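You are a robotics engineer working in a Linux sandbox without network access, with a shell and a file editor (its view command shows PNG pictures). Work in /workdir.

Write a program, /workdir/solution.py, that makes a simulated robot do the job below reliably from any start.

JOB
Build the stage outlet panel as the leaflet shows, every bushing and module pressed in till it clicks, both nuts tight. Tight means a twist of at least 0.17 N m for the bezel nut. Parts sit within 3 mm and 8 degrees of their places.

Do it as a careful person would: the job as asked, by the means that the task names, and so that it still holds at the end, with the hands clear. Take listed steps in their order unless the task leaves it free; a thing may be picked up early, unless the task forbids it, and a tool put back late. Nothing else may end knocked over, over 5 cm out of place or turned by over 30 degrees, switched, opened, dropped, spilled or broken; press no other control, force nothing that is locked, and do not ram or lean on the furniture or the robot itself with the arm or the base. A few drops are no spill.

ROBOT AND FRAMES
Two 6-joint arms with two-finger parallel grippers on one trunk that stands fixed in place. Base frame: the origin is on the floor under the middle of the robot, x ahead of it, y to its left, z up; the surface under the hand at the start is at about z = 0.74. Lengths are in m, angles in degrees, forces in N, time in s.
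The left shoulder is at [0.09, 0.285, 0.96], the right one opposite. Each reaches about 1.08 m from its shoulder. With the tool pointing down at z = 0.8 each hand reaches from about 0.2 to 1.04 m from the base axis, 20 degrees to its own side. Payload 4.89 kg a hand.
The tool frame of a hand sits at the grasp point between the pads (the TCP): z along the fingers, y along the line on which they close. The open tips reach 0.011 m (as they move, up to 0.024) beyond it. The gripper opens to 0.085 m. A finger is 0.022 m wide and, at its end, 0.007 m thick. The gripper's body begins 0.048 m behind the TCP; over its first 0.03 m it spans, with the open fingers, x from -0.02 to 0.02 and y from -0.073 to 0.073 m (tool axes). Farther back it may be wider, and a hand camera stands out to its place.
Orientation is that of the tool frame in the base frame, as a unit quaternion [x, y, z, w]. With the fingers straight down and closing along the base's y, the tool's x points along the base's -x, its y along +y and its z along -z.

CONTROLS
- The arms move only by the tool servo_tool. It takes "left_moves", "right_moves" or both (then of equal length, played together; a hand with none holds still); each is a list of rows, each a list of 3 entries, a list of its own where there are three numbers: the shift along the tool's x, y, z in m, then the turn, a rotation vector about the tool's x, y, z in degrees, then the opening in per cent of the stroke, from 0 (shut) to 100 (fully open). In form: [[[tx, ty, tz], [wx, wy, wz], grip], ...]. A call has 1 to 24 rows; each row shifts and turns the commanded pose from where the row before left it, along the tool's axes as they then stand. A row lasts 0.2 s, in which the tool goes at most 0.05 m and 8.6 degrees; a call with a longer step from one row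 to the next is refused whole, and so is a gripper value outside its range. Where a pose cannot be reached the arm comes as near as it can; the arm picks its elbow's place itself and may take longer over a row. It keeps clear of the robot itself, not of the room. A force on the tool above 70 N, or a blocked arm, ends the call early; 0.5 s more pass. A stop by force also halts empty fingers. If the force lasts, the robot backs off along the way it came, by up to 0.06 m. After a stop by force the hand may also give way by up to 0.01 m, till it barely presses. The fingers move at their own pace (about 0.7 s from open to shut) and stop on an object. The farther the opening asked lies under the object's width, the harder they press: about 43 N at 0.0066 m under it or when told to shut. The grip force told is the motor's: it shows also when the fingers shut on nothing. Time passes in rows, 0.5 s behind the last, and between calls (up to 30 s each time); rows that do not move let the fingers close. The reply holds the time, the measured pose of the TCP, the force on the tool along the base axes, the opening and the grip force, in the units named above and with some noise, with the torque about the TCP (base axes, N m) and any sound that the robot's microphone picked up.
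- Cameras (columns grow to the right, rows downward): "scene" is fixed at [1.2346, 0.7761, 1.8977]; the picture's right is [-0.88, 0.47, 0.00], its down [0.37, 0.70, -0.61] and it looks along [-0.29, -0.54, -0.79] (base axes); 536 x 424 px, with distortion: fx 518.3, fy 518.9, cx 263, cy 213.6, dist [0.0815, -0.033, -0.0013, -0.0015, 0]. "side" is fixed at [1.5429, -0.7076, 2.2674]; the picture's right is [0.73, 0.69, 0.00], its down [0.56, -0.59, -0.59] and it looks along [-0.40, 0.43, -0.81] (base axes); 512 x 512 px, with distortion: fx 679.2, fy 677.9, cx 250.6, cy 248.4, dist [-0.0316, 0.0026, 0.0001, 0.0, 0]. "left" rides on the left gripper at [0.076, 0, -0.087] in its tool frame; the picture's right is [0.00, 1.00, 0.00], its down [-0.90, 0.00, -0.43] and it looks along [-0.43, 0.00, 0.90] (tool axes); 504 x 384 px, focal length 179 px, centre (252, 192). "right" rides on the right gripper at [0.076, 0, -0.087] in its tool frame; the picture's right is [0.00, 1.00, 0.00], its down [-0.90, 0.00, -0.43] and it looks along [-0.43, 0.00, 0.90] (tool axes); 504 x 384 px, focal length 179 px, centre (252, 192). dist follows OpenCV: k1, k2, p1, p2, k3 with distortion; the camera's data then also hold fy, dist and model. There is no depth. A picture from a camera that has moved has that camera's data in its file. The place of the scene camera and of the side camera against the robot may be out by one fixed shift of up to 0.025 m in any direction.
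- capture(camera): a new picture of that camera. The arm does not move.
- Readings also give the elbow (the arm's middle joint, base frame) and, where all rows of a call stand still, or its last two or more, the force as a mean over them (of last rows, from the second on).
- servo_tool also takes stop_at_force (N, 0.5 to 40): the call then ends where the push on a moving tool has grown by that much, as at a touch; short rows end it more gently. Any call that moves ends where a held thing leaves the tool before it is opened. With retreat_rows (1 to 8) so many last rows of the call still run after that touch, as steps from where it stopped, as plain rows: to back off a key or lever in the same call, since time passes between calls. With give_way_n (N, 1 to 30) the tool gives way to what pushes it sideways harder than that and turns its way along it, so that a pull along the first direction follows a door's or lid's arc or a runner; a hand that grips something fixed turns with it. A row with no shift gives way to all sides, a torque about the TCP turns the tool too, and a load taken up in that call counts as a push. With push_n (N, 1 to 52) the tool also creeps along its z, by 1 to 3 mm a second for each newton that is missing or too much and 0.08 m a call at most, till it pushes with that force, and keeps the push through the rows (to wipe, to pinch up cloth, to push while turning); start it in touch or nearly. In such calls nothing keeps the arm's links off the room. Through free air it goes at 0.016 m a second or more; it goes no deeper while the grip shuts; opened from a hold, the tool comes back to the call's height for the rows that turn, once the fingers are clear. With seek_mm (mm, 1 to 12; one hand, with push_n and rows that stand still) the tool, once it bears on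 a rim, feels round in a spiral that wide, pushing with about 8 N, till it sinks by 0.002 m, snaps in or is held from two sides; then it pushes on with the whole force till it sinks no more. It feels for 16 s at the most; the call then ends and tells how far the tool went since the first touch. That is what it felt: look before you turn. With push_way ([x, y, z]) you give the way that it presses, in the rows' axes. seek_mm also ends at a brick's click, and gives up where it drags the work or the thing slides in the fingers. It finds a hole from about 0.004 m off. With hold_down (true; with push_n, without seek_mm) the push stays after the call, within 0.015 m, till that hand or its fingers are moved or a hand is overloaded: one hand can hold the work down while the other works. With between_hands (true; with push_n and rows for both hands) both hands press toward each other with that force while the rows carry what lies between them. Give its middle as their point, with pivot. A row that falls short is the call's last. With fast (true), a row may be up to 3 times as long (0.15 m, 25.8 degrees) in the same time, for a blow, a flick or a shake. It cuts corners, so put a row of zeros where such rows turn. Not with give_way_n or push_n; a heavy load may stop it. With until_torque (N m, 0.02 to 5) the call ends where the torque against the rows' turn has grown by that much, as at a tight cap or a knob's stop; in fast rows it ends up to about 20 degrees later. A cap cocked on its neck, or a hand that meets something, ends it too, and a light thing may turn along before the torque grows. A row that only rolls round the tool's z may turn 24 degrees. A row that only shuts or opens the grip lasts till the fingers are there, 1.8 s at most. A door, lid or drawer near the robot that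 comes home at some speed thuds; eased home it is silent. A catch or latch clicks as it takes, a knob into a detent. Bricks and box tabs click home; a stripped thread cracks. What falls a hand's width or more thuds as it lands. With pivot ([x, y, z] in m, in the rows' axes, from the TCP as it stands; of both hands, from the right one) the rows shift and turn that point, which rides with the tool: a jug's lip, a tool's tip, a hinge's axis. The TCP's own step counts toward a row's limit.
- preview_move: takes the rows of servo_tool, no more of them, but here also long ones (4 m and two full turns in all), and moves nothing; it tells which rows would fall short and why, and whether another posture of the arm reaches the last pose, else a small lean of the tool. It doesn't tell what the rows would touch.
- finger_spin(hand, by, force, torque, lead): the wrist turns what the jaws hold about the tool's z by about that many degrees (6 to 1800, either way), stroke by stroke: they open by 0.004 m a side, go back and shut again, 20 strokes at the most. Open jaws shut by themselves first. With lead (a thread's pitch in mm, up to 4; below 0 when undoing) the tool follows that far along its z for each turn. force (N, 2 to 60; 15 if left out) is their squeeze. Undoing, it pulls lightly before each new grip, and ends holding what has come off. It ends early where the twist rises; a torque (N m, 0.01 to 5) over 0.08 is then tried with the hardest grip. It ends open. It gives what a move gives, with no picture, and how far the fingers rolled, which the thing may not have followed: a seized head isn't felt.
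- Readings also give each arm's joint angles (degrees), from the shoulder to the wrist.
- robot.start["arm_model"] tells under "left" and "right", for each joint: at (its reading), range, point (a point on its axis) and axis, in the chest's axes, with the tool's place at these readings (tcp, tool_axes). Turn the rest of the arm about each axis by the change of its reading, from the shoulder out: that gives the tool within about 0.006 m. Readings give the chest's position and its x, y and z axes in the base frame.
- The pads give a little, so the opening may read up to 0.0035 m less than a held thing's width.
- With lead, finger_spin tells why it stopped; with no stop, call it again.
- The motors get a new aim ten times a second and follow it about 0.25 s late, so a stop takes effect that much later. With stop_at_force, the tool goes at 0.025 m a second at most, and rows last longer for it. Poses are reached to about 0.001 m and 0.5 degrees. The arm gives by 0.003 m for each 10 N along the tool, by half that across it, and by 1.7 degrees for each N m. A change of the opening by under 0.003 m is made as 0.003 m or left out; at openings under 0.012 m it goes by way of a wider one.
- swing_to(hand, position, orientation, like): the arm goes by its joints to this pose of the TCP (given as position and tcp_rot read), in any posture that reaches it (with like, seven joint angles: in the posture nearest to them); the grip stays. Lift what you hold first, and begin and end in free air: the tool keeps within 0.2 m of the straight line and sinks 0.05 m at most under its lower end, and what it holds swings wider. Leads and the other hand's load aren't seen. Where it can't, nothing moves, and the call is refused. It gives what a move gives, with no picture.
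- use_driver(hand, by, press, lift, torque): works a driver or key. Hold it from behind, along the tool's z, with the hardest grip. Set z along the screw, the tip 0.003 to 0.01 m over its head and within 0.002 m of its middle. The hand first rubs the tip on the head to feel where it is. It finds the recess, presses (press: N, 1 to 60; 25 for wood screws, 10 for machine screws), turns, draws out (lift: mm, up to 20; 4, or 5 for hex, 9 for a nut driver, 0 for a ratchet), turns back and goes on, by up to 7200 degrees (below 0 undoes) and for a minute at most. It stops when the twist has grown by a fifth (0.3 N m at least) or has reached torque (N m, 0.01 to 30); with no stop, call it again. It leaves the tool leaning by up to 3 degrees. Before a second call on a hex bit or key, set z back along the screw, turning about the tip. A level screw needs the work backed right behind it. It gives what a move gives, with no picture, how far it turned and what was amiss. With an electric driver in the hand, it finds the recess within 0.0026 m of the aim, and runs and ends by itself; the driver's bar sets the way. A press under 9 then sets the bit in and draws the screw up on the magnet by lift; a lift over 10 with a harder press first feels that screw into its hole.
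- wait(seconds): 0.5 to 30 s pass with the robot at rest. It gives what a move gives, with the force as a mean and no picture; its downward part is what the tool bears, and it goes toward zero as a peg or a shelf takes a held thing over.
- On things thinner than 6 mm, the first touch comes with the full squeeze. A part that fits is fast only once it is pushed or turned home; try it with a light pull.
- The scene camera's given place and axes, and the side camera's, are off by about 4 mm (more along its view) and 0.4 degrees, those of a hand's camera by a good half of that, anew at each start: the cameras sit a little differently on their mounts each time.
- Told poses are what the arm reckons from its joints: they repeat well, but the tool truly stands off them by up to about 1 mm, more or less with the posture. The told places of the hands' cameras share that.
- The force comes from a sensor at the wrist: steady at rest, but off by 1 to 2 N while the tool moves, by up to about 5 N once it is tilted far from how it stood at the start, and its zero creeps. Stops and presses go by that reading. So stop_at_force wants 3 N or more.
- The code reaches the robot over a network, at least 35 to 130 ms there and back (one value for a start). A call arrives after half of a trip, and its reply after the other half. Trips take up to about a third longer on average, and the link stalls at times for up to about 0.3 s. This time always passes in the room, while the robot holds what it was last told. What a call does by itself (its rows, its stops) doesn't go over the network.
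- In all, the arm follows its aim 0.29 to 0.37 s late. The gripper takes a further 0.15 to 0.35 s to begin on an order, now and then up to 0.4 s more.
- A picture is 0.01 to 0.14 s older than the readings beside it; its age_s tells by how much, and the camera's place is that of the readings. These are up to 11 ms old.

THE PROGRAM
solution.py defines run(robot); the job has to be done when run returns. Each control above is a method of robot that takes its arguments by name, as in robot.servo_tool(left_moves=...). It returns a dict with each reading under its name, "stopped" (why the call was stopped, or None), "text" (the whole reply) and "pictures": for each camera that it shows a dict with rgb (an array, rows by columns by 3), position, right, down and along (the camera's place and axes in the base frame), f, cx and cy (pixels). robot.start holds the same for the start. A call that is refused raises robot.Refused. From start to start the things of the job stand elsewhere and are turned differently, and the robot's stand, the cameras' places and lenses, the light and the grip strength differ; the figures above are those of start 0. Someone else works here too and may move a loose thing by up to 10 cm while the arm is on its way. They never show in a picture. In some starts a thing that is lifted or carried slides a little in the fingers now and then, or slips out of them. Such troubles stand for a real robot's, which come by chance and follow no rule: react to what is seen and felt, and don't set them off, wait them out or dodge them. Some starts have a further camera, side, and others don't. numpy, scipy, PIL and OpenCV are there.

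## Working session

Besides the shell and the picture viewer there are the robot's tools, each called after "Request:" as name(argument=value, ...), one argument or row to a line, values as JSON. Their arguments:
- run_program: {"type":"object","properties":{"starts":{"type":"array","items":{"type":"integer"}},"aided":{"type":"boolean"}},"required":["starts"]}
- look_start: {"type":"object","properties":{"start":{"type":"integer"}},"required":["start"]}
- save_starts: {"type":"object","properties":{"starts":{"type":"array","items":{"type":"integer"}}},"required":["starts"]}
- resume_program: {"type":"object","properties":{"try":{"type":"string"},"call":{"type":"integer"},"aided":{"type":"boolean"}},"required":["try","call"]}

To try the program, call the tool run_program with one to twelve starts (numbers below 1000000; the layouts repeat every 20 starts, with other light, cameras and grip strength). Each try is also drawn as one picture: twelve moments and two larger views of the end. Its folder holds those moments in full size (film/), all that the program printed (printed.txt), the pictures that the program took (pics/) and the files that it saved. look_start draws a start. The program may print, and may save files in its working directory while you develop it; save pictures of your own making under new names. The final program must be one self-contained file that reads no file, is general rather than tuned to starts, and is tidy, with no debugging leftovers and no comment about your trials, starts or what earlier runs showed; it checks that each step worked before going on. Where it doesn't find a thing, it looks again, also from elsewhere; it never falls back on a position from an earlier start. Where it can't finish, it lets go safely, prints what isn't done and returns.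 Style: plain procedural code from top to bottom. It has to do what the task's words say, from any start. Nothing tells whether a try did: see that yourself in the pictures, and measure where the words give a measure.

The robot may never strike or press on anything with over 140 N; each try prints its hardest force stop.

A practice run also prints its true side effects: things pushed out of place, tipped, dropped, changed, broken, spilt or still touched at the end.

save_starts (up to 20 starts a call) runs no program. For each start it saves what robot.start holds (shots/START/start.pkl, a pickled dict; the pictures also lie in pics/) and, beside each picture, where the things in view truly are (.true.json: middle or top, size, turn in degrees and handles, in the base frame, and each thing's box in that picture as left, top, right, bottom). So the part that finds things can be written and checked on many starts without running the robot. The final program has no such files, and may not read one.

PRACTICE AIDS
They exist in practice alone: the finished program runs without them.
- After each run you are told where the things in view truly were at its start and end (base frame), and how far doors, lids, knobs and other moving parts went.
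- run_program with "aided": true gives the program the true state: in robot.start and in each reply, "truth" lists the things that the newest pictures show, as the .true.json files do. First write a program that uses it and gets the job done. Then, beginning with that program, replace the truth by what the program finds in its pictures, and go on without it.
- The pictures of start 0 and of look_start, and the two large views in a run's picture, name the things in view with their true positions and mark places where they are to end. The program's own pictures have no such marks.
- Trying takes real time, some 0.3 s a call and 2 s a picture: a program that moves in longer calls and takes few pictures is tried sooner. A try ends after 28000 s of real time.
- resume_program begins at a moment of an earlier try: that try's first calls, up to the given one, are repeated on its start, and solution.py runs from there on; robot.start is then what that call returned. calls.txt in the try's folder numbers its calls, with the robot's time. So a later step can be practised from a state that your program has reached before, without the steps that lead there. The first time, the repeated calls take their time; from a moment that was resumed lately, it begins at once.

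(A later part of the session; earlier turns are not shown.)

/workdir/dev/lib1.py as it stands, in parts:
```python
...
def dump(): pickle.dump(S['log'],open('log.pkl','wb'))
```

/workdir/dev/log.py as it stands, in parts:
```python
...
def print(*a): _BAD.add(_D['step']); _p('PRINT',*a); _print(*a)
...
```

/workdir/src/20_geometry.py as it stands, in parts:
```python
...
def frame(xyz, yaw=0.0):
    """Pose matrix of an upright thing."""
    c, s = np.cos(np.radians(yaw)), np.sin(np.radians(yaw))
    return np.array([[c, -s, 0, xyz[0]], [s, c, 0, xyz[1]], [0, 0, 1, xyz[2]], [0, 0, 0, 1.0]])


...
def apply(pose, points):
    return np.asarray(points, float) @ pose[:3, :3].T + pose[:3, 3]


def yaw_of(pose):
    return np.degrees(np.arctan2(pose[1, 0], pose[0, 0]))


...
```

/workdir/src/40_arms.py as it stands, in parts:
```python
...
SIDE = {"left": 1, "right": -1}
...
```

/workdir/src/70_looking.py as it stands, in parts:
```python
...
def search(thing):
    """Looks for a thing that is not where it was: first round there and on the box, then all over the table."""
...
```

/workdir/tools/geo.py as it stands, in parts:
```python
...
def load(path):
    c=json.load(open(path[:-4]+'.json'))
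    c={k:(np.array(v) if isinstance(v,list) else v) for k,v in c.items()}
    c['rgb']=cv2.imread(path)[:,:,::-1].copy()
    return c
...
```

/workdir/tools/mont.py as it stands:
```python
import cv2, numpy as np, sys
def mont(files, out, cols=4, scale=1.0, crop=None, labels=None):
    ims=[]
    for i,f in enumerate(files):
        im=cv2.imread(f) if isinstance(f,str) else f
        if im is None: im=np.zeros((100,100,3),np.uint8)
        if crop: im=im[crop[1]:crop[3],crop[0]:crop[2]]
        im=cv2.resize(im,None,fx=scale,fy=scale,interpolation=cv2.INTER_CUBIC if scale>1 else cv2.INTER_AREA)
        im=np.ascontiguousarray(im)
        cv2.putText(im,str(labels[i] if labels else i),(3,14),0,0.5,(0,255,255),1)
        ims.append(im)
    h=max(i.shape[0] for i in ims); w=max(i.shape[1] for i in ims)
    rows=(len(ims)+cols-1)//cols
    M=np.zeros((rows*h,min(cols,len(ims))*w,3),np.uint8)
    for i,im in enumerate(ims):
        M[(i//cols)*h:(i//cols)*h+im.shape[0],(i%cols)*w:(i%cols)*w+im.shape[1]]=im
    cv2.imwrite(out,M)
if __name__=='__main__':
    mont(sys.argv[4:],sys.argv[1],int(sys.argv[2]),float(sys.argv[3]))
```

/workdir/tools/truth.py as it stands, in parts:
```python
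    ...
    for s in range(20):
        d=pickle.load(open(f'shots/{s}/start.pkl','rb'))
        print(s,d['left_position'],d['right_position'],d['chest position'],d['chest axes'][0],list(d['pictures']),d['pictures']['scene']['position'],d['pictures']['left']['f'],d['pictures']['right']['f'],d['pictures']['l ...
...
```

```bash
cd /workdir && cat src/70_looking.py src/80_handling.py src/90_job.py
```

```text
# ------------------------------------------------------------------ looking

def look_from(hand, x, y, z, yaw=0, lean_x=0, lean_y=0):
    """A picture from near a pose given as for the left hand; the right hand takes its mirror image."""
    side = SIDE[hand]
    for aside in range(0, 200, 15):
        pose = tool_pose(x, side * (y + aside), z + aside / 3, side * yaw, lean_x, side * lean_y)
        if strain(hand, pose) < 3.5 and room(apply(pose, hand_skin(85))) > 20:
            break
    travel(hand, pose, 85)
    return look(hand)


def look_round(point, away):
    """Up to three pictures of a point from different sides."""
    options, heights, points = {hand: [] for hand in SIDE}, skyline(30), hand_skin(85)
    for yaw, lean_x, lean_y in product((0, 70, -70, 140, -140), (-20, 0, 20, 40), (-28, 0, 28)):
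        for extra in (0, 15, 30, 45, 70):
            pose = aimed_at(point, away + extra, yaw, lean_x, lean_y)
            if height_over(heights, apply(pose, points)) > 0:
                screened = any(hidden(MODELS[t["kind"]], t["pose"], [point], apply(pose, CAMERA))[0]
                               for t in things("box") + things("leaflet"))
                for hand in SIDE:
                    if strain(hand, pose) < 4 and strain(hand, raised(pose, 60)) < np.inf:
                        options[hand].append((strain(hand, pose) / 8 + abs(yaw) / 800 + extra / 300 + screened, pose))
                break
    hand, views = max(SIDE, key=lambda name: len(options[name])), []

    def merit(option):
        return min([norm(option[1][:3, 2] - view["tool"][:3, 2]) for view in views] or [-option[1][2, 2]]) - option[0]

    while options[hand] and len(views) < 3:
        options[hand].sort(key=merit)
        pose = options[hand].pop()[1]
        if way_to(hand, pose, 85):
            travel(hand, pose, 85)
            views.append(look(hand))
    return views


def survey():
    """Finds the leaflet and the box, calibrates both cameras on the box and lists the parts."""
    state["things"], views = things("leaflet"), []
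    for hand in SIDE:
        move(hand, raised(tool(hand), max(0, 1100 - tool(hand)[2, 3])), tool_pose(740, 330 * SIDE[hand], 1100), still=2)
        views.append(look(hand))
    foot = candidates(views, "leaflet", (560, 0, state["table"]), (130, 250), 1)[0][1]
    state["things"], views = [{"kind": "leaflet", "pose": foot @ twist([100, 0, 5, 0, 60, 0])}], []
    for hand in ("right", "left"):
        round_box = [look_from(hand, 820, 80, 960)]
        box = candidates(round_box, "box", (850, 0, state["table"]), (150, 200), 1)[0][1]
        state["things"] = things("leaflet") + [{"kind": "box", "pose": box}]
        x, y, z = box[0, 3], SIDE[hand] * box[1, 3], box[2, 3] + 140
        for place in ((x - 15, y + 90, z, 90), (x + 5, y + 50, z, 0, 12), (x - 15, y + 20, z, -90, 0, -25),
                      (x - 65, y + 40, z, -150), (x - 15, y + 20, z, -150, 25, -10)):
            round_box.append(look_from(hand, *place))
        state["box"][hand] = things("box")[0]["pose"] = calibrate(hand, round_box, box)
        views += round_box[:3] + [look_from(hand, *place) for place in (
            (960, 300, 920, 0, 12), (830, 330, 930), (690, 330, 930), (760, 120, 930))]
    if norm(state["box"]["left"][:3, 3] - state["box"]["right"][:3, 3]) > 5:
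        raise RuntimeError("the two cameras disagree on the box")
    state["table"] = np.mean([box[2, 3] for box in state["box"].values()])
    for kind, count in COUNTS.items():
        for score, pose in candidates(views, kind, (850, 0, state["table"]), (330, 560), count + 12):
            if score > 0.35 and len(things(kind)) < count and is_vacant(kind, pose):
                pose = raised(pose, 5.5 * (kind == "strip"))
                near = sorted(views, key=lambda view: norm(view["pose"][:3, 3] - pose[:3, 3]))[:4]
                state["things"].append({"kind": kind, "pose": fit(near, MODELS[kind], pose, (3, 3, 0, 0, 0, 3))[0]})
    if things("strip"):
        middle = np.mean([strip["pose"][:2, 3] for strip in things("strip")], axis=0)
        pose = frame((*middle, state["table"]), yaw_of(things("strip")[0]["pose"]))
        state["things"].append({"kind": "rack", "pose": pose})
    for kind, count in COUNTS.items():
        for _ in range(count - len(things(kind))):
            state["things"].append({"kind": kind, "pose": raised(state["box"]["left"], -100), "astray": True})
    return True


def watch(view):
    """Marks the loose things that should be in plain sight but are gone."""
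    for thing in loose():
        points = apply(thing["pose"], skin(MODELS[thing["kind"]][:1], 6.0))
        near = norm(points.mean(0) - view["pose"][:3, 3]) < 300
        if near and not thing.get("faint") and in_sight(view, points, around(thing)).mean() > 0.9:
            alone = singled_out(view, thing)
            clear = sample(alone["told apart"], project(view, points)).mean() > 0.6
            if clear and likeness([alone], thing["kind"], thing["pose"]) < 0.1:
                thing["astray"] = True


def sightings(views, thing, spot, reach):
    """Rough poses near a spot where views agree on a thing's colour and something bears it, the likeliest first."""
    kind, heights, found = thing["kind"], skyline(0, thing, *things("leaflet")), []
    model, _, levels, _ = LOOKS[kind]
    cut = skin(model[:1], 6.0) * [1, 1, 0] + [0, 0, np.mean(levels)]
    leaflet = MODELS["leaflet"], things("leaflet")[0]["pose"]
    for level in (-32, -18, 0, 16, 34, 50, 66) if views else ():
        for score, pose in candidates(views, kind, (*spot, state["table"] + level), (reach, reach), 8):
            points = apply(pose, cut)
            over = points[:, 2] - heights[cells_of(points)]
            seen = sum(in_sight(view, points, [leaflet]).mean() for view in views)
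            on_table = (abs(pose[:2, 3] - (820, 0)) < (330, 660)).all()
            if score > 0.15 and over.min() < 36 and over.max() > 0 and seen > len(views) / 2 and on_table:
                found.append((score, pose))
    return [pose for _, pose in sorted(found, key=lambda option: -option[0])]


def levelled(thing, pose):
    """A pose that has been found, set right where the thing lies level."""
    kind, model = thing["kind"], MODELS[thing["kind"]]
    if kind == "strip" and pose[2, 2] < 0:
        pose = pose @ twist([0, 0, model[0][4], 180, 0, 0])
    turn = turned(yaw_of(pose)) @ tilted(0, 90 * np.sign(pose[2, 1]) * lies_flat(kind, pose))
    level = frame(middle_of(model, pose) - middle_of(model, turn)) @ turn
    return level if abs(apply(level - pose, skin(model, 8.0))).max() < 1.8 else pose


def search(thing):
    """Looks for a thing that is not where it was: first round there and on the box, then all over the table."""
    kind, model, last = thing["kind"], MODELS[thing["kind"]], thing["pose"]
    spots, tried = sorted(product((700, 980), range(-440, 441, 220)), key=lambda spot: norm(spot - last[:2, 3])), []
    tiles = product((-35, 35), (-105, -35, 35, 105)) if kind in TUMBLES else product([0], (-65, 0, 65))
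    on_box = [things("box")[0]["pose"] @ frame((x, y, FLOOR)) for x, y in tiles]
    on_box.sort(key=lambda pose: norm(pose[:3, 3] - last[:3, 3]))
    heights = skyline(0, thing, *things("leaflet"))

    def views_of(spot, away):
        views = look_round(np.array([*spot, heights[cells_of(np.array([spot]))][0] + 12]), away)
        for view in views:
            watch(view)
        return [singled_out(view, thing) for view in views]

    for spot in [last[:2, 3]] + spots:
        wide, seeds = views_of(spot, 250), []
        for seed in sightings(wide, thing, spot, 170):
            if all(norm(seed[:2, 3] - other[:2, 3]) > 30 for other in tried + seeds):
                seeds.append(seed)
        seeds, on_box = seeds[:2] + on_box, []
        for seed in seeds:
            tried.append(seed)
            close = views_of(seed[:2, 3], 115 + size_of(kind) / 2) or wide
            if close:
                thing["pose"] = (sightings(close, thing, seed[:2, 3], 30) + [seed])[-1 if kind in TUMBLES else 0]
                score, pose = recognise(close, thing, thing["pose"], last)
                # An audio module hardly stands out from its plate.
                if score > (0.7 if kind == "audio module" else 0.8):
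                    pose = levelled(thing, pose)
                    if kind not in TUMBLES and pose[:3, 0] @ last[:3, 0] < 0:
                        pose = pose @ turned(180)
                    if kind in MARKS and not has_tumbled(kind, pose):
                        pose = read_face(close, kind, pose)
                    # A thing that turns up where it was doubted is just hard to make out.
                    faint = norm(middle_of(model, pose) - middle_of(model, last)) < 2
                    thing.update(pose=pose, astray=False, faint=faint)
                    return
                thing["pose"] = last
    thing["astray"] = False


def locate(thing, views):
    """Brings a thing's pose up to date, and breaks off the step if it is not where it was expected."""
    kind, model = thing["kind"], MODELS[thing["kind"]]
    plain = is_round(kind) and not has_tumbled(kind, thing["pose"])
    leans = kind == "strip" and not lies_flat(kind, thing["pose"])
    pose, share = fit(views, model, thing["pose"], (2, 2, 0.3, 2 * leans, 0, 0 if plain else 3), around(thing))
    if share < (0.35 if thing.get("faint") else 0.62) or norm(pose[:3, 3] - thing["pose"][:3, 3]) > 5:
        thing["astray"] = True
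        raise RuntimeError("the %s is not where it was" % kind)
    thing["pose"] = pose


def examine(hand, thing):
    """A picture of a thing that is about to be taken. Breaks off the step if it or another part has been moved."""
    view = look(hand)
    locate(thing, [view])
    watch(view)
    if any(part.get("astray") for part in loose()):
        raise RuntimeError("a part has been moved")
    return view


def side_view(hand, thing):
    """A picture from the idle hand of what is held over the box. The box ties the two arms' reckonings together."""
    idle = OTHER[hand]
    move(idle, aimed_at(thing["pose"][:3, 3], 260, 0, 5, 50 * SIDE[hand]), opening=40, still=2)
    view = look(idle)
    stand_back(idle)
    covers = [(gripper(opening_of(hand)), tool(hand))]
    box = fit([view], MODELS["box"], state["box"][idle], (1, 1, 0.5, 0, 0, 0.2), covers + around(things("box")[0]))[0]
    view["pose"] = state["box"][hand] @ inv(box) @ view["pose"]
    view["covers"] += covers
    return view


def check_hold(hand, needed=0.45):
    """Measures how the held thing sits in the fingers, and gives the picture."""
    thing, view = state["held"], look(hand)
    if opening_of(hand) < state["grip"][hand] * 0.85 + 1.2:
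        lose()
    model, before = MODELS[thing["kind"]], view["tool"] @ thing["in hand"]
    thing["pose"], views, turns = before, [view], not is_round(thing["kind"])
    # A hand's own camera sees a strip only edge-on.
    if thing["kind"] == "strip" and thing is state["pressed"]:
        views.append(side_view(hand, thing))
    pose, share = fit(views, model, before, (0.7, 0.7, 0.15, 0.7, 0.7, 1.5 * turns), around(thing))
    shift = norm(middle_of(model, pose) - middle_of(model, before))
    by_edges = thing["kind"] == "strip" and thing["width"] > 5
    if (share < 0.75 or shift > 1) and not by_edges:
        tips, merit = view["tool"] @ frame((0, 0, fingertip(view["opening"]))), share + 0.08 - 0.06 * shift
        for drop, x, pitch in product((0.5, 4, 7, 10), (0, -3, 3), (0,) if thing["kind"] in TUMBLES else (0, -6, 6)):
            guess = raised(tips @ twist([x, 0, 0, 0, pitch, 0]) @ inv(tips) @ before, -drop)
            slid, agreed = fit(views, model, guess, (1, 0.5, 2, 1, 2, 1 if turns else 0.1), around(thing), tips)
            aside, tilt = (middle_of(model, slid) - middle_of(model, before))[:2], tilt_of(inv(before) @ slid)
            worth = agreed - 0.04 * norm(aside) - 0.02 * min(tilt, 4)
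            if worth > merit:
                pose, share, merit = slid, agreed, worth
    if share < needed:
        raise RuntimeError("the %s sits askew in the fingers" % thing["kind"])
    if share > 0.45:
        thing["pose"], thing["in hand"] = pose, inv(view["tool"]) @ pose
    view["covers"].append((model, thing["pose"]))
    return view


# ------------------------------------------------------------------ handling

def viewpoint(hand, at, thing, opening):
    """A pose like the one given from which the camera looks along the fingers at the thing."""
    middle = apply(inv(at) @ thing["pose"], [0, 0, MODELS[thing["kind"]][0][4]])
    for shift in (76, 55, 35, 15, 0):
        for back in max(40, size_of(thing["kind"]) - 40) + np.arange(0, 100, 15):
            pose = at @ frame(middle - [shift, 0, back])
            in_reach = strain(hand, pose) + strain(hand, raised(pose, 20)) < np.inf
            if in_reach and room(apply(pose, hand_skin(opening))) > 10:
                return pose
    return raised(at, 40)


def clear_opening(thing, at, width):
    """An opening that frees a thing and leaves the fingers room."""
    for extra in (16 if has_tumbled(thing["kind"], thing["pose"]) else 10, 7):
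        if room(apply(raised(at, 3), hand_skin(width + extra)), thing) > 3:
            return max(13, width + extra)
    return max(13, width + 4.5)


def pick(thing, hand, hold):
    """Takes a thing and lifts it a little. Gives False if it faces another way than planned."""
    kind, (grasp, width) = thing["kind"], hold
    opening = clear_opening(thing, thing["pose"] @ grasp, width)
    travel(hand, viewpoint(hand, thing["pose"] @ grasp, thing, opening), opening)
    views = [examine(hand, thing)]
    if kind in MARKS and not has_tumbled(kind, thing["pose"]):
        before, thing["pose"] = thing["pose"], read_face(views, kind, thing["pose"])
        if abs(yaw_of(inv(before) @ thing["pose"])) > 10:
            return False
    top = apply(thing["pose"], skin(MODELS[kind], 8.0))[:, 2].max()
    height = top - apply(thing["pose"] @ grasp, hand_skin(opening))[:, 2].min() + 6
    travel(hand, raised(thing["pose"] @ grasp, height))
    locate(thing, views + [examine(hand, thing)])
    at = thing["pose"] @ grasp
    # The fingers come down in the plane of their pads.
    move(hand, frame(height * ([0, 0, 1] - at[2, 1] * at[:3, 1])) @ at, step=10)
    # A flat strip is so low that the fingertips feel for what it lies on.
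    flat = lies_flat(kind, thing["pose"])
    stopped = move(hand, raised(at, -7 * flat), step=4, still=1, stop_at_force=5 if flat else 8)
    if stopped and tool(hand)[2, 3] > at[2, 3] + 2:
        thing["astray"] = True
        raise RuntimeError("the fingers met something beside the " + kind)
    if flat:
        move(hand, raised(tool(hand), 1.2), step=3, still=1)
    move(hand, opening=max(0, width - 9), still=2)
    if abs(opening_of(hand) - width + 1) > 3 or opening_of(hand) < 1.2:
        move(hand, opening=opening, still=2)
        thing["astray"] = True
        raise RuntimeError("the fingers missed the " + kind)
    state["held"], state["pressed"] = thing, None
    thing.update({"in hand": inv(tool(hand)) @ thing["pose"], "width": width, "taken from": thing["pose"]})
    thing.setdefault("home", thing["pose"])
    # The fingers have centred it.
    thing["in hand"][1, 3] = inv(grasp)[1, 3]
    move(hand, raised(state["aim"][hand], 10), step=5, still=1)
    settle(hand)
    check_hold(hand, 0.3)
    return True


def hand_over(giver, goal):
    """Passes a strip held by its edges to the other hand, which takes it by its faces. Gives the rest of the carry."""
    strip, taker = state["held"], OTHER[giver]
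    slant = things("box")[0]["pose"] @ twist([-60, 0, 120, 45 * SIDE[giver], 0, 0])
    offer, (grasp, width), end = plan_hand_over(giver, slant, goal)
    flip = inv(offer @ strip["in hand"]) @ slant
    strip["in hand"], strip["taken from"] = strip["in hand"] @ flip, strip["taken from"] @ flip
    travel(giver, offer)
    check_hold(giver, 0)
    pose = state["box"][taker] @ inv(state["box"][giver]) @ strip["pose"]
    move(taker, pose @ frame((0, 0, 70)) @ grasp, opening=16, still=2)
    settle(taker)
    pose = fit([look(taker)], MODELS["strip"], pose, (0.1, 2, 0, 0, 0, 1), axes=pose)[0]
    move(taker, pose @ grasp, step=6, still=1, stop_at_force=10)
    off = grasp @ inv(tool(taker)) @ pose
    move(taker, opening=0, still=2)
    taken = 1.2 < opening_of(taker) < 5 and norm(off[:3, 3]) < 6
    idle = giver if taken else taker
    if taken:
        # The pads bring the strip into their own plane.
        strip["in hand"] = inv(grasp) @ twist([off[0, 3], 0, off[2, 3], 0, np.degrees(off[0, 2]), 0])
        strip["width"], state["active"] = width, taker
    move(idle, opening=opening_of(idle) + 10, still=2)
    stand_back(idle)
    if not taken:
        raise RuntimeError("the other hand missed the strip")
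    return {"hand": taker, "end": end}


def carry_to(hand, pose, **options):
    return move(hand, pose @ inv(state["held"]["in hand"]), still=1, **options)


def release(hand):
    """Opens the fingers and draws them off."""
    thing, state["held"] = state["held"], None
    thing["pose"] = tool(hand) @ thing["in hand"]
    move(hand, opening=clear_opening(thing, tool(hand), thing["width"]), still=2)
    move(hand, raised(state["aim"][hand], 25), step=8, still=1)
    settle(hand)


def set_down(hand, pose):
    """Puts the held thing on the table."""
    thing, state["pressed"] = state["held"], None
    travel(hand, raised(pose, 24 if thing["kind"] == "strip" else 10) @ inv(thing["in hand"]))
    check_hold(hand, 0)
    carry_to(hand, raised(pose, -2), step=2, stop_at_force=5)
    move(hand, tool(hand), step=3)
    release(hand)
    thing.update(pose=pose, astray=thing["kind"] not in TUMBLES and tilt_of(pose) > 15)


def insert(hand, base, place):
    """Puts the held thing into its place on another, feeling round for it, and lets go."""
    thing = state["held"]
    kind, depth, size = thing["kind"], DEPTHS[thing["kind"]], size_of(thing["kind"])
    if base["kind"] == "box":
        base["pose"] = state["box"][hand]
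    travel(hand, raised(base["pose"] @ place, depth + 10) @ inv(thing["in hand"]))
    state["pressed"] = thing
    pose, share = fit([check_hold(hand)], MODELS[base["kind"]], base["pose"], (1, 1, 0.15, 0, 0, 0.4), around(base))
    if share > 0.55:
        base["pose"] = pose
    goal = base["pose"] @ place

    def height():
        return (tool(hand) @ thing["in hand"])[2, 3] - goal[2, 3]

    for count in range(32):
        reach, bearing = 0.42 * np.sqrt(count), 2.4 * count
        wiggle = 0 if is_round(kind) else reach * np.sin(1.7 * count) * 50 / size
        aim = goal @ frame((reach * np.cos(bearing), reach * np.sin(bearing), 0), wiggle)
        carry_to(hand, raised(aim, depth + 2), step=5)
        settle(hand)
        carry_to(hand, raised(aim, depth - 4), step=1.5)
        entered = height() < depth - 2.2
        if entered:
            carry_to(hand, raised(aim, -1), step=3, stop_at_force=10)
            if height() > 3 or kind not in TUMBLES:
                check_hold(hand, 0)
            if thing.get("clicked") or height() < 3 and tilt_of(tool(hand) @ thing["in hand"]) < 500 / size:
                if kind in CLICKING:
                    press(hand, thing, 42)
                release(hand)
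                thing["pose"] = frame((*thing["pose"][:2, 3], goal[2, 3]), yaw_of(thing["pose"]))
                return locate(thing, [look(hand)])
        carry_to(hand, raised(aim, depth + 2), step=6)
        if entered or count % 4 == 0:
            check_hold(hand)
    raise RuntimeError("the %s does not go in" % kind)


def press(hand, thing, force):
    """Pushes down bit by bit till a thing clicks, then eases off."""
    level, state["pressed"] = tool(hand)[2, 3], thing
    for _ in range(force // 4):
        if thing.get("clicked") or force_on(hand)[2] > force or tool(hand)[2, 3] < level - 5:
            break
        move(hand, raised(state["aim"][hand], -3), step=4, still=1)
    move(hand, tool(hand), step=5, still=1)


def press_home(thing):
    """Presses a thing that sits in its hole with the fingertips."""
    opening = 14 * (thing["kind"] == "bushing")
    hand, at = next(touches(thing, apply(thing["pose"], [0, 0, MODELS[thing["kind"]][0][4]]), opening), (None, None))
    if not hand:
        raise RuntimeError("there is no room to press the " + thing["kind"])
    travel(hand, raised(at, 10), opening)
    move(hand, raised(at, -2), step=2, still=1, stop_at_force=6)
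    press(hand, thing, 58)
    move(hand, raised(state["aim"][hand], 25), step=8, still=1)
    if not thing.get("clicked"):
        print("The %s was pressed hard, but no click was heard." % thing["kind"])


def pull(hand, at, opening, shift):
    """Slides a thing along: between the fingers if they come open, else under a light press of their tips."""
    travel(hand, raised(at, 40 if opening else 12), opening)
    touched = move(hand, raised(at, 0 if opening else -10), step=3, still=1, stop_at_force=5)
    if opening:
        move(hand, opening=0, still=2)
    if opening or touched:
        start = raised(tool(hand), 2 if opening else -1.5)
        move(hand, start, frame(shift) @ start, step=6, still=1, stop_at_force=20)
    if opening:
        move(hand, opening=opening, still=2)
    move(hand, raised(tool(hand), 35), step=8, still=1)


def drag(thing):
    """Draws a thing on which there is no proper hold to a better place."""
    kind, model, shifts = thing["kind"], MODELS[thing["kind"]], plan_drag(thing)[:6]
    spots = [apply(thing["pose"], [x, 0, np.mean(model[0][3:5])]) for x in sorted({hold[0] for hold in HOLDS[kind]})]
    foot, heights = apply(thing["pose"], skin(model, 4.0))[:, 2].min(), skyline(5) - 5
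    thing["astray"] = True
    astride = [] if kind == "strip" else [(50, 0), (68, 0), (85, 0)]
    for (opening, ahead), spot in product(astride + [(0, -3), (0, 5)], spots):
        point = [*spot[:2], foot + 4 if opening else heights[cells_of(spot[None])][0]]
        for hand, at in touches(thing, point + ahead * shifts[0] / norm(shifts[0]), opening):
            for shift in shifts:
                end = frame(shift) @ at
                if strain(hand, end) < np.inf and room(apply(end, hand_skin(opening)), thing) > 1:
                    return pull(hand, at, opening, shift)
    raise RuntimeError("there is no hold on the " + kind)


def screw(nut, tight):
    """Runs a nut down its stud: till it is tight, or else till just over the bezel. Tells whether it got there."""
    hand = min(SIDE, key=lambda name: strain(name, tool_pose(*nut["pose"][:3, 3] + [0, 0, 30])))
    seat, done = raised(state["box"][hand] @ nut["place"], -THREAD), False
    for count in range(8):
        gap = np.clip(nut["pose"][2, 3] - seat[2, 3], 0, THREAD)
        at = tool_pose(*seat[:2, 3], seat[2, 3] + gap + HOLDS["nut"][0][2] + fingertip(22))
        if count == 0:
            travel(hand, raised(at, 20), 30)
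        move(hand, at, opening=30, step=8, still=1)
        by, torque = (900, TORQUE) if tight else (np.clip(360 * (gap - 1) / PITCH, 30, 900), 0.08)
        reply = note(state["robot"].finger_spin(hand=hand, by=float(by), force=20, torque=torque, lead=PITCH))
        state["aim"][hand], state["grip"][hand] = tool(hand), opening_of(hand) / 0.85
        view = look(hand)
        pose, share = max((fit([view], MODELS["nut"], raised(seat, z), (0.2, 0.2, 1, 0, 0, 0)) for z in (0, 2, 4, 6)),
                          key=lambda option: option[1])
        if share < 0.5 and not tight:
            nut["astray"] = True
            raise RuntimeError("the nut is not on its stud")
        nut["pose"] = pose
        done = pose[2, 3] - seat[2, 3] < 1.7 and (not tight or "rose to the torque" in str(reply["stopped"]))
        if done:
            break
    move(hand, raised(state["aim"][hand], 25), step=8, still=1)
    return done


# ------------------------------------------------------------------ the job

def is_at(thing, goal):
    """Whether a thing lies in its place, though it may not be pressed home yet."""
    kind, off = thing["kind"], inv(goal) @ thing["pose"]
    faces_right = kind in ("bushing", "nut") or abs(wrap(yaw_of(off), 180 if kind == "strip" else 360)) < 4
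    return norm(off[:2, 3]) < 3 and -9 < off[2, 3] < 2.5 and tilt_of(off) < 300 / size_of(kind) and faces_right


def mount(kind, base, place):
    """Takes one step toward having a thing of a kind in its place on another. Tells whether it is there."""
    goal, parts = base["pose"] @ place, [thing for thing in loose() if thing["kind"] == kind]
    for thing in parts:
        if thing.get("clicked") or is_at(thing, goal):
            thing["place"] = place
            if kind in CLICKING and not thing.get("clicked"):
                press_home(thing)
            thing["placed"] = kind != "nut" or screw(thing, False)
            return thing["placed"]

    def effort(part):
        way = norm(part["pose"][:3, 3] - goal[:3, 3]) / 100
        in_the_way = (abs(apply(inv(things("box")[0]["pose"]), part["pose"][:3, 3])[:2]) < (70, 95)).all()
        return way if in_the_way else way + min(plan_carry(part, part["pose"], goal)["cost"], 20) + 5

    for thing in sorted(parts, key=effort):
        carry, last = plan(thing, goal)
        if carry["cost"] < np.inf:
            break
    else:
        return drag(thing)
    thing["pose"] = carry["start"]
    if pick(thing, carry["hand"], carry["hold"]):
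        if lies_flat(thing["kind"], thing["pose"]):
            carry = hand_over(carry["hand"], goal)
        if last:
            insert(carry["hand"], base, inv(base["pose"]) @ carry["end"])
        else:
            set_down(carry["hand"], carry["end"])
    return False


def free_hand():
    """After a mishap: sets down what the hand still holds, or else draws the hand back."""
    hand, thing = state["active"], state["held"]
    if hand:
        stand_back(OTHER[hand])
    if thing:
        hold, pose = (inv(thing["in hand"]), thing["width"]), tool(hand) @ thing["in hand"]
        thing["pose"], turn = pose, pose if tilt_of(pose) > 15 else turned(yaw_of(pose))
        yaws = (0, -45, 45, -90, 90) if thing["kind"] in TUMBLES else (0,)
        stops = [resting(thing, spot, turned(yaw) @ turn) for spot in free_spots(thing) for yaw in yaws]
        options = [hold_cost(hand, thing, stop, hold) for stop in [thing["taken from"]] + stops]
        # A strip stands better in its rack than on the bare table.
        if thing["width"] < 5 and hold_cost(hand, thing, thing["home"], hold)[0] < np.inf:
            options = [hold_cost(hand, thing, thing["home"], hold)]
        set_down(hand, min(options, key=lambda option: option[0])[1])
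    elif hand:
        move(hand, raised(state["aim"][hand], 20), step=10, still=2)
        settle(hand)


def persist(step, *arguments):
    """Repeats a step till it has worked, putting mishaps right in between. Tells whether it did."""
    mishap = False
    for _ in range(24):
        try:
            state["costs"] = {}
            if mishap:
                free_hand()
            mishap = False
            for thing in loose():
                if thing.get("astray") and not thing.get("clicked"):
                    search(thing)
            if step(*arguments):
                return True
        except (RuntimeError, ValueError, cv2.error, state["robot"].Refused) as trouble:
            print("Trying again: %s." % trouble)
            mishap = True
    return False


def withdraw():
    if state["held"]:
        free_hand()
    if state["active"]:
        park(state["active"])
    return True


def build():
    """Follows the leaflet. Gives the names of the steps that are not done."""
    steps = ([("bushing", "box", (0, y, FLOOR - 8)) for y in (62, -62, 0)]
             + [("strip", "box", (0, y, FLOOR)) for y in (31, -31)]
             + [(name + " plate", "box", (0, y, RIM - 6)) for name, y in (("data", 62), ("audio", 0), ("power", -62))]
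             + [("audio module", "audio plate", (x, y, -12)) for x in (36, -36) for y in (-14.5, 14.5)]
             + [(name + " module", name + " plate", (x, 0, -12)) for name in ("data", "power") for x in (36, -36)]
             + [("bezel", "box", (0, 0, RIM + 4))]
             + [("nut", "box", (0, y, RIM + 14 + THREAD)) for y in (-110, 110)])
    found = persist(survey)
    for number, (kind, base, place) in enumerate(steps):
        if not (found and persist(mount, kind, things(base)[0], frame(place))):
            return [step[0] for step in steps[number:]] + ["tightening the nuts"]
    # One nut alone would lever the bezel up, so both are run down first; the first one tightened is checked again.
    first, second = sorted(things("nut"), key=lambda nut: -nut["pose"][1, 3])
    return [] if all(persist(screw, nut, True) for nut in (first, second, first)) else ["tightening the nuts"]


def run(robot):
    state.update({"robot": robot, "readings": dict(robot.start), "things": [], "table": 740.0, "box": {},
                  "table colour": {}, "held": None, "pressed": None, "active": None,
                  "grip": {hand: 100.0 for hand in SIDE}, "mount": {hand: np.eye(4) for hand in SIDE}})
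    state["aim"] = {hand: tool(hand) for hand in SIDE}
    missing = build()
    if not persist(withdraw):
        missing.append("taking the hands clear")
    print("Not done: %s." % ", ".join(missing) if missing else "The panel is built and both nuts are tight.")
```

```bash
cd /workdir && cat > /tmp/l2.py <<'E'
exec(open('/workdir/tools/off.py').read())
import re
rows=[]
for d in sorted(glob.glob('runs/*/log.pkl')):
    run=d.split('/')[1]
    if int(run[:3])<17: continue
    try: D=pickle.load(open(d,'rb'))
    except Exception as e: continue
    L=[t for t in D['state']['things'] if t['kind']=='leaflet']
    if not L: continue
    tl=None
    for r in D['log']:
        for t in r.get('truth') or []:
            if 'leaf' in t['name']: tl=t
    for h in SIDE:
        prev=None
        for r in D['log']:
            if h+'_joint angles' not in r: continue
            m=re.search(r'the '+h+r' ([a-z ]*) leant on something, up to (\d+)',r['text'])
            q=np.array(r[h+'_joint angles'])
            if prev is not None and abs(q-prev).max()<0.15 and not m: continue
            prev=q
            T=frame(np.array(r[h+'_position'])*1000); T[:3,:3]=Rotation.from_quat(r[h+'_tcp_rot']).as_matrix()
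            rows.append((run,r['n'],h,q,T,L[0]['pose'],int(m[2]) if m else 0))
    if tl and run[:3]=='024': print(run,L[0]['pose'][:3,3],yaw_of(L[0]['pose']),tl)
pickle.dump(rows,open('/tmp/rows.pkl','wb')); print(len(rows))
E
python3 /tmp/l2.py; grep -l leaf shots/*/pics/*.true.json | head -3; python3 -c "
import json,glob
n=set()
for f in glob.glob('/workdir/shots/*/pics/*.true.json'):
    j=json.load(open(f)); j=j if isinstance(j,list) else list(j.values())[0]
    n|={t['name'] for t in j}
print(n)"
```

```text
31606Traceback (most recent call last):
  File "<string>", line 6, in <module>
    n|={t['name'] for t in j}
                           ^
TypeError: 'float' object is not iterable
```

```bash
cd /workdir && cat > /tmp/l3.py <<'E'
exec(open('/workdir/tools/off.py').read())
rows=pickle.load(open('/tmp/rows.pkl','rb'))
P=[]
for run,n,h,q,T,Lp,f in rows:
    s=SIDE[h]; b=np.radians(q[0]); ahead=np.array([np.cos(b),np.sin(b),0]); inward=-s*np.array([-ahead[1],ahead[0],0])
    sh=np.array([60,420*s,960.]); up=ahead*np.sin(np.radians(q[1]))+np.array([0,0,np.cos(np.radians(q[1]))])
    el=sh+425*up; nor=np.cross(up,inward); nor*=np.sign(nor[2]) if abs(nor[2])>1e-6 else 1
    c=apply(Lp,[-305,210*s,0])-el
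    P.append((c@up,c@inward,c@nor,f,s))
P=np.array(P)
import matplotlib; matplotlib.use('Agg')
E
python3 /tmp/l3.py 2>&1 | tail -1
sed -i '$d' /tmp/l3.py; cat >> /tmp/l3.py <<'E'
im=np.full((600,1200,3),255,np.uint8)
for k,sg in enumerate((1,-1)):
    def px(i,r): return (int(600*k+(i-0)*2),int((r-0)*4))
    for i in range(0,300,50): cv2.line(im,px(i,0),px(i,150),(220,220,220)); cv2.putText(im,str(i),px(i,5),0,0.4,(0,0,0))
    for r in range(0,150,20): cv2.line(im,px(0,r),px(295,r),(220,220,220)); cv2.putText(im,str(r),px(0,r),0,0.4,(0,0,0))
    for a,i,nn,f,s in P[np.argsort(P[:,3])]:
        r=np.hypot(max(a,0),nn)
        if s==sg and 0<i<300 and r<150: cv2.circle(im,px(i,r),3 if f else 1,(0,0,255) if f else (255,0,0),-1)
cv2.imwrite('v/a.png',im)
for p,r in zip(P,rows):
    if p[3]: print(r[0],r[1],p)
E
python3 /tmp/l3.py
```

```text
ModuleNotFoundError: No module named 'matplotlib'
017_start7 191 [-39.81 266.03 -50.25  13.     1.  ]
017_start7 192 [-38.39 265.35 -42.28  45.     1.  ]
017_start7 193 [-37.97 265.35 -38.23  78.     1.  ]
018_start10 161 [-18.63 230.01 -60.23  11.     1.  ]
018_start10 162 [-19.02 230.72 -60.12  13.     1.  ]
018_start10 163 [-19.9  230.72 -65.78  11.     1.  ]
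018_start2 441 [ -5.24 185.76 -65.42  25.    -1.  ]
018_start2 443 [ -21.46  196.02 -117.12   15.     -1.  ]
018_start3 458 [ -0.86 194.72 -62.01  27.    -1.  ]
018_start3 460 [ -15.16  193.23 -127.87    7.     -1.  ]
020_start15 519 [ -8.32 158.   -76.78  17.    -1.  ]
020_start15 521 [ -21.97  171.14 -112.97   16.     -1.  ]
021_start14 486 [ -4.28 203.47 -49.72  49.    -1.  ]
021_start2 452 [ -2.82 182.07 -59.96  41.    -1.  ]
021_start2 454 [ -19.72  189.44 -121.84   38.     -1.  ]
021_start2 467 [ -2.42 180.59 -61.59  21.    -1.  ]
021_start2 469 [ -38.3   185.76 -175.89   12.     -1.  ]
021_start2 495 [-14.69 214.74  22.71  19.    -1.  ]
021_start5 209 [ -50.98  266.7  -103.19   13.      1.  ]
022_start4 1529 [ -3.42 216.   -48.41  19.    -1.  ]
022_start5 221 [-45.64 261.3  -97.35   8.     1.  ]
024_start22 542 [ -3.45 184.56 -65.15  29.    -1.  ]
024_start22 544 [ -18.76  188.25 -124.66   18.     -1.  ]
024_start22 557 [ -3.43 185.3  -62.85  22.    -1.  ]
024_start22 559 [ -42.53  189.72 -183.65   19.     -1.  ]
024_start22 585 [-15.4  218.66  20.62  20.    -1.  ]
024_start28 192 [-22.45 230.75 -62.11   7.     1.  ]
024_start30 231 [-27.41 228.87 -59.27   5.     1.  ]
024_start30 232 [-27.51 228.87 -59.96   6.     1.  ]
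024_start31 554 [-10.64 197.7  -62.41  21.    -1.  ]
024_start31 555 [-10.64 197.7  -62.41  14.    -1.  ]
024_start31 557 [ -22.74  204.21 -105.64   13.     -1.  ]
024_start31 578 [-12.18 202.77 -56.01  29.    -1.  ]
024_start31 580 [ -25.17  204.93 -113.21   12.     -1.  ]
028_start39 363 [ 21.54 148.64 -52.66  34.    -1.  ]
028_start39 365 [ 22.06 149.42 -45.59  33.    -1.  ]
029_start42 922 [ -2.91 181.84 -65.3   26.    -1.  ]
029_start42 924 [ -18.96  186.27 -126.19   17.     -1.  ]
029_start42 937 [ -3.19 183.32 -62.92  23.    -1.  ]
029_start42 939 [ -41.02  187.74 -181.12   20.     -1.  ]
029_start42 973 [-15.15 217.41  15.61  14.    -1.  ]
032_start47 475 [-10.46 225.63 -37.88  68.     1.  ]
```

View /workdir/v/a.png

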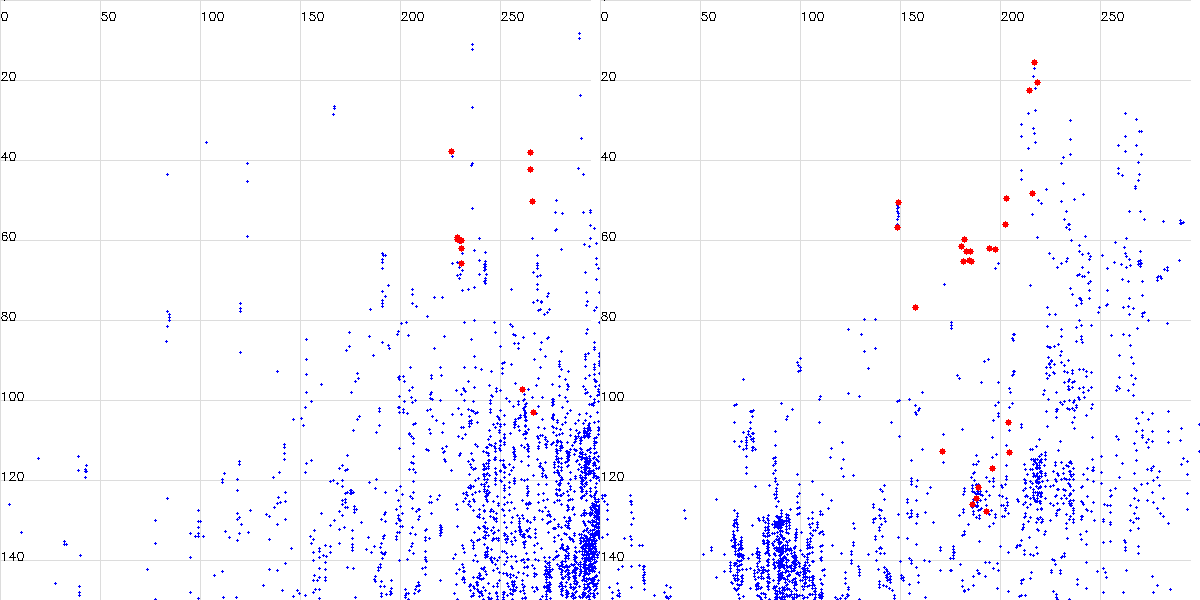

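```bash
cd /workdir && cat > /tmp/l4.py <<'E'
exec(open('/tmp/l3.py').read().split('im=np')[0])
im=np.full((500,1200,3),255,np.uint8)
for k,sg in enumerate((1,-1)):
    def px(a,b): return (int(600*k+(a+25)*10),int((b-60)*12))
    for i in range(-20,35,10): cv2.line(im,px(i,60),px(i,100),(220,220,220)); cv2.putText(im,str(i),px(i,62),0,0.4,(0,0,0))
    for r in range(60,100,5): cv2.line(im,px(-25,r),px(34,r),(220,220,220)); cv2.putText(im,str(r),px(-25,r),0,0.4,(0,0,0))
    for r in sorted(rows,key=lambda r:r[6]):
        if SIDE[r[2]]==sg and -25<sg*r[3][0]<35: cv2.circle(im,px(sg*r[3][0],r[3][1]),3 if r[6] else 1,(0,0,255) if r[6] else (255,0,0),-1)
cv2.imwrite('v/a.png',im)
for p,r in zip(P,rows):
    if not p[3] and p[1]<200 and np.hypot(max(p[0],0),p[2])<60: print(r[0],r[1],p[:3],r[3][:2],r[5][:3,3],yaw_of(r[5]).round())
E
python3 /tmp/l4.py
```

```text
020_start12 880 [ 21.15  83.99 -38.25] [-11.9  78.8] [637.94  41.49 745.  ] 2.0
020_start16 132 [ 19.44 167.36 -19.08] [-5.1 81.2] [638.   4. 745.] 0.0
020_start16 331 [ 19.66 166.59 -20.68] [-5.2 81. ] [638.   4. 745.] 0.0
020_start16 541 [ 19.47 167.36 -18.3 ] [-5.1 81.3] [638.   4. 745.] 0.0
022_start18 684 [ 34.51 103.25  -8.52] [-12.   82.8] [638.  14. 745.] 0.0
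022_start18 686 [ 26.37 123.87 -52.97] [-9.4 77.1] [638.  14. 745.] 0.0
022_start18 689 [ 28.52 123.87 -29.27] [-9.4 80.1] [638.  14. 745.] 0.0
022_start18 691 [ 28.07 123.87 -35.6 ] [-9.4 79.3] [638.  14. 745.] 0.0
028_start39 366 [ 22.06 149.42 -45.59] [ 6.9 77.9] [638.  -8. 745.] 0.0
028_start39 369 [ 21.73 149.42 -48.71] [ 6.9 77.5] [638.  -8. 745.] 0.0
028_start39 370 [ 21.9  149.42 -47.15] [ 6.9 77.7] [638.  -8. 745.] 0.0
028_start39 372 [ 21.65 149.42 -49.49] [ 6.9 77.4] [638.  -8. 745.] 0.0
028_start39 373 [ 22.24 148.64 -46.42] [ 7.  77.8] [638.  -8. 745.] 0.0
028_start39 375 [ 22.32 148.64 -45.64] [ 7.  77.9] [638.  -8. 745.] 0.0
028_start39 376 [ 22.15 148.64 -47.2 ] [ 7.  77.7] [638.  -8. 745.] 0.0
028_start39 379 [ 21.81 148.64 -50.32] [ 7.  77.3] [638.  -8. 745.] 0.0
028_start39 380 [ 22.07 148.64 -47.98] [ 7.  77.6] [638.  -8. 745.] 0.0
028_start39 382 [ 21.64 148.64 -51.88] [ 7.  77.1] [638.  -8. 745.] 0.0
```

View /workdir/v/a.png

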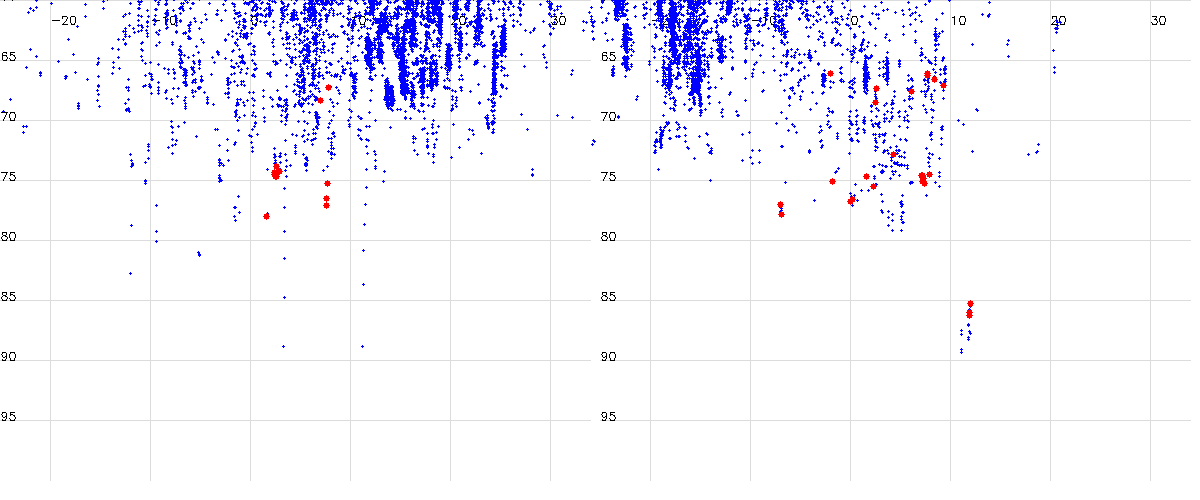

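```bash
cd /workdir && ls shots | tr '\n' ' '; cat > /tmp/l5.py <<'E'
exec(open('/workdir/tools/off.py').read())
rows=pickle.load(open('/tmp/rows.pkl','rb'))
LP={int(r[0].split('start')[1]):r[5] for r in rows}
ims=[]
for s in map(int,sys.argv[2:]):
    S=pickle.load(open(f'shots/{s}/start.pkl','rb')); p=S['pictures'][sys.argv[1]]
    T=frame(np.array(p['position'])*1000); T[:3,:3]=np.c_[p['right'],p['down'],p['along']]
    def pr(P):
        c=apply(inv(T),P); return cv2.projectPoints(c,np.zeros(3),np.zeros(3),np.array([[p['f'],0,p['cx']],[0,p.get('fy',p['f']),p['cy']],[0,0,1.]]),np.array(p.get('dist',[0]*5),float))[0][:,0]
    q=pr(apply(LP[s],[[0,-210,0],[0,210,0],[-305,210,0],[-305,-210,0]]))
    c=q.mean(0); k=400/(np.ptp(q,axis=0).max()*1.5)
    im=cv2.warpAffine(p['rgb'][:,:,::-1].copy(),np.array([[k,0,200-k*c[0]],[0,k,200-k*c[1]]]),(400,400),flags=cv2.INTER_CUBIC)
    cv2.polylines(im,[np.int32((q-c)*k+200)],True,(255,0,255)); cv2.putText(im,f"{s} {LP[s][:2,3].round()}",(5,15),0,0.5,(0,255,255)); ims.append(im)
while len(ims)%4: ims.append(ims[0]*0)
cv2.imwrite('v/a.png',np.vstack([np.hstack(ims[i:i+4]) for i in range(0,len(ims),4)]))
E
python3 /tmp/l5.py scene 7 10 5 8 12 16 18 2
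```

```text
0 1 10 11 12 13 14 15 16 17 18 19 2 3 4 5 6 7 8 9 
```

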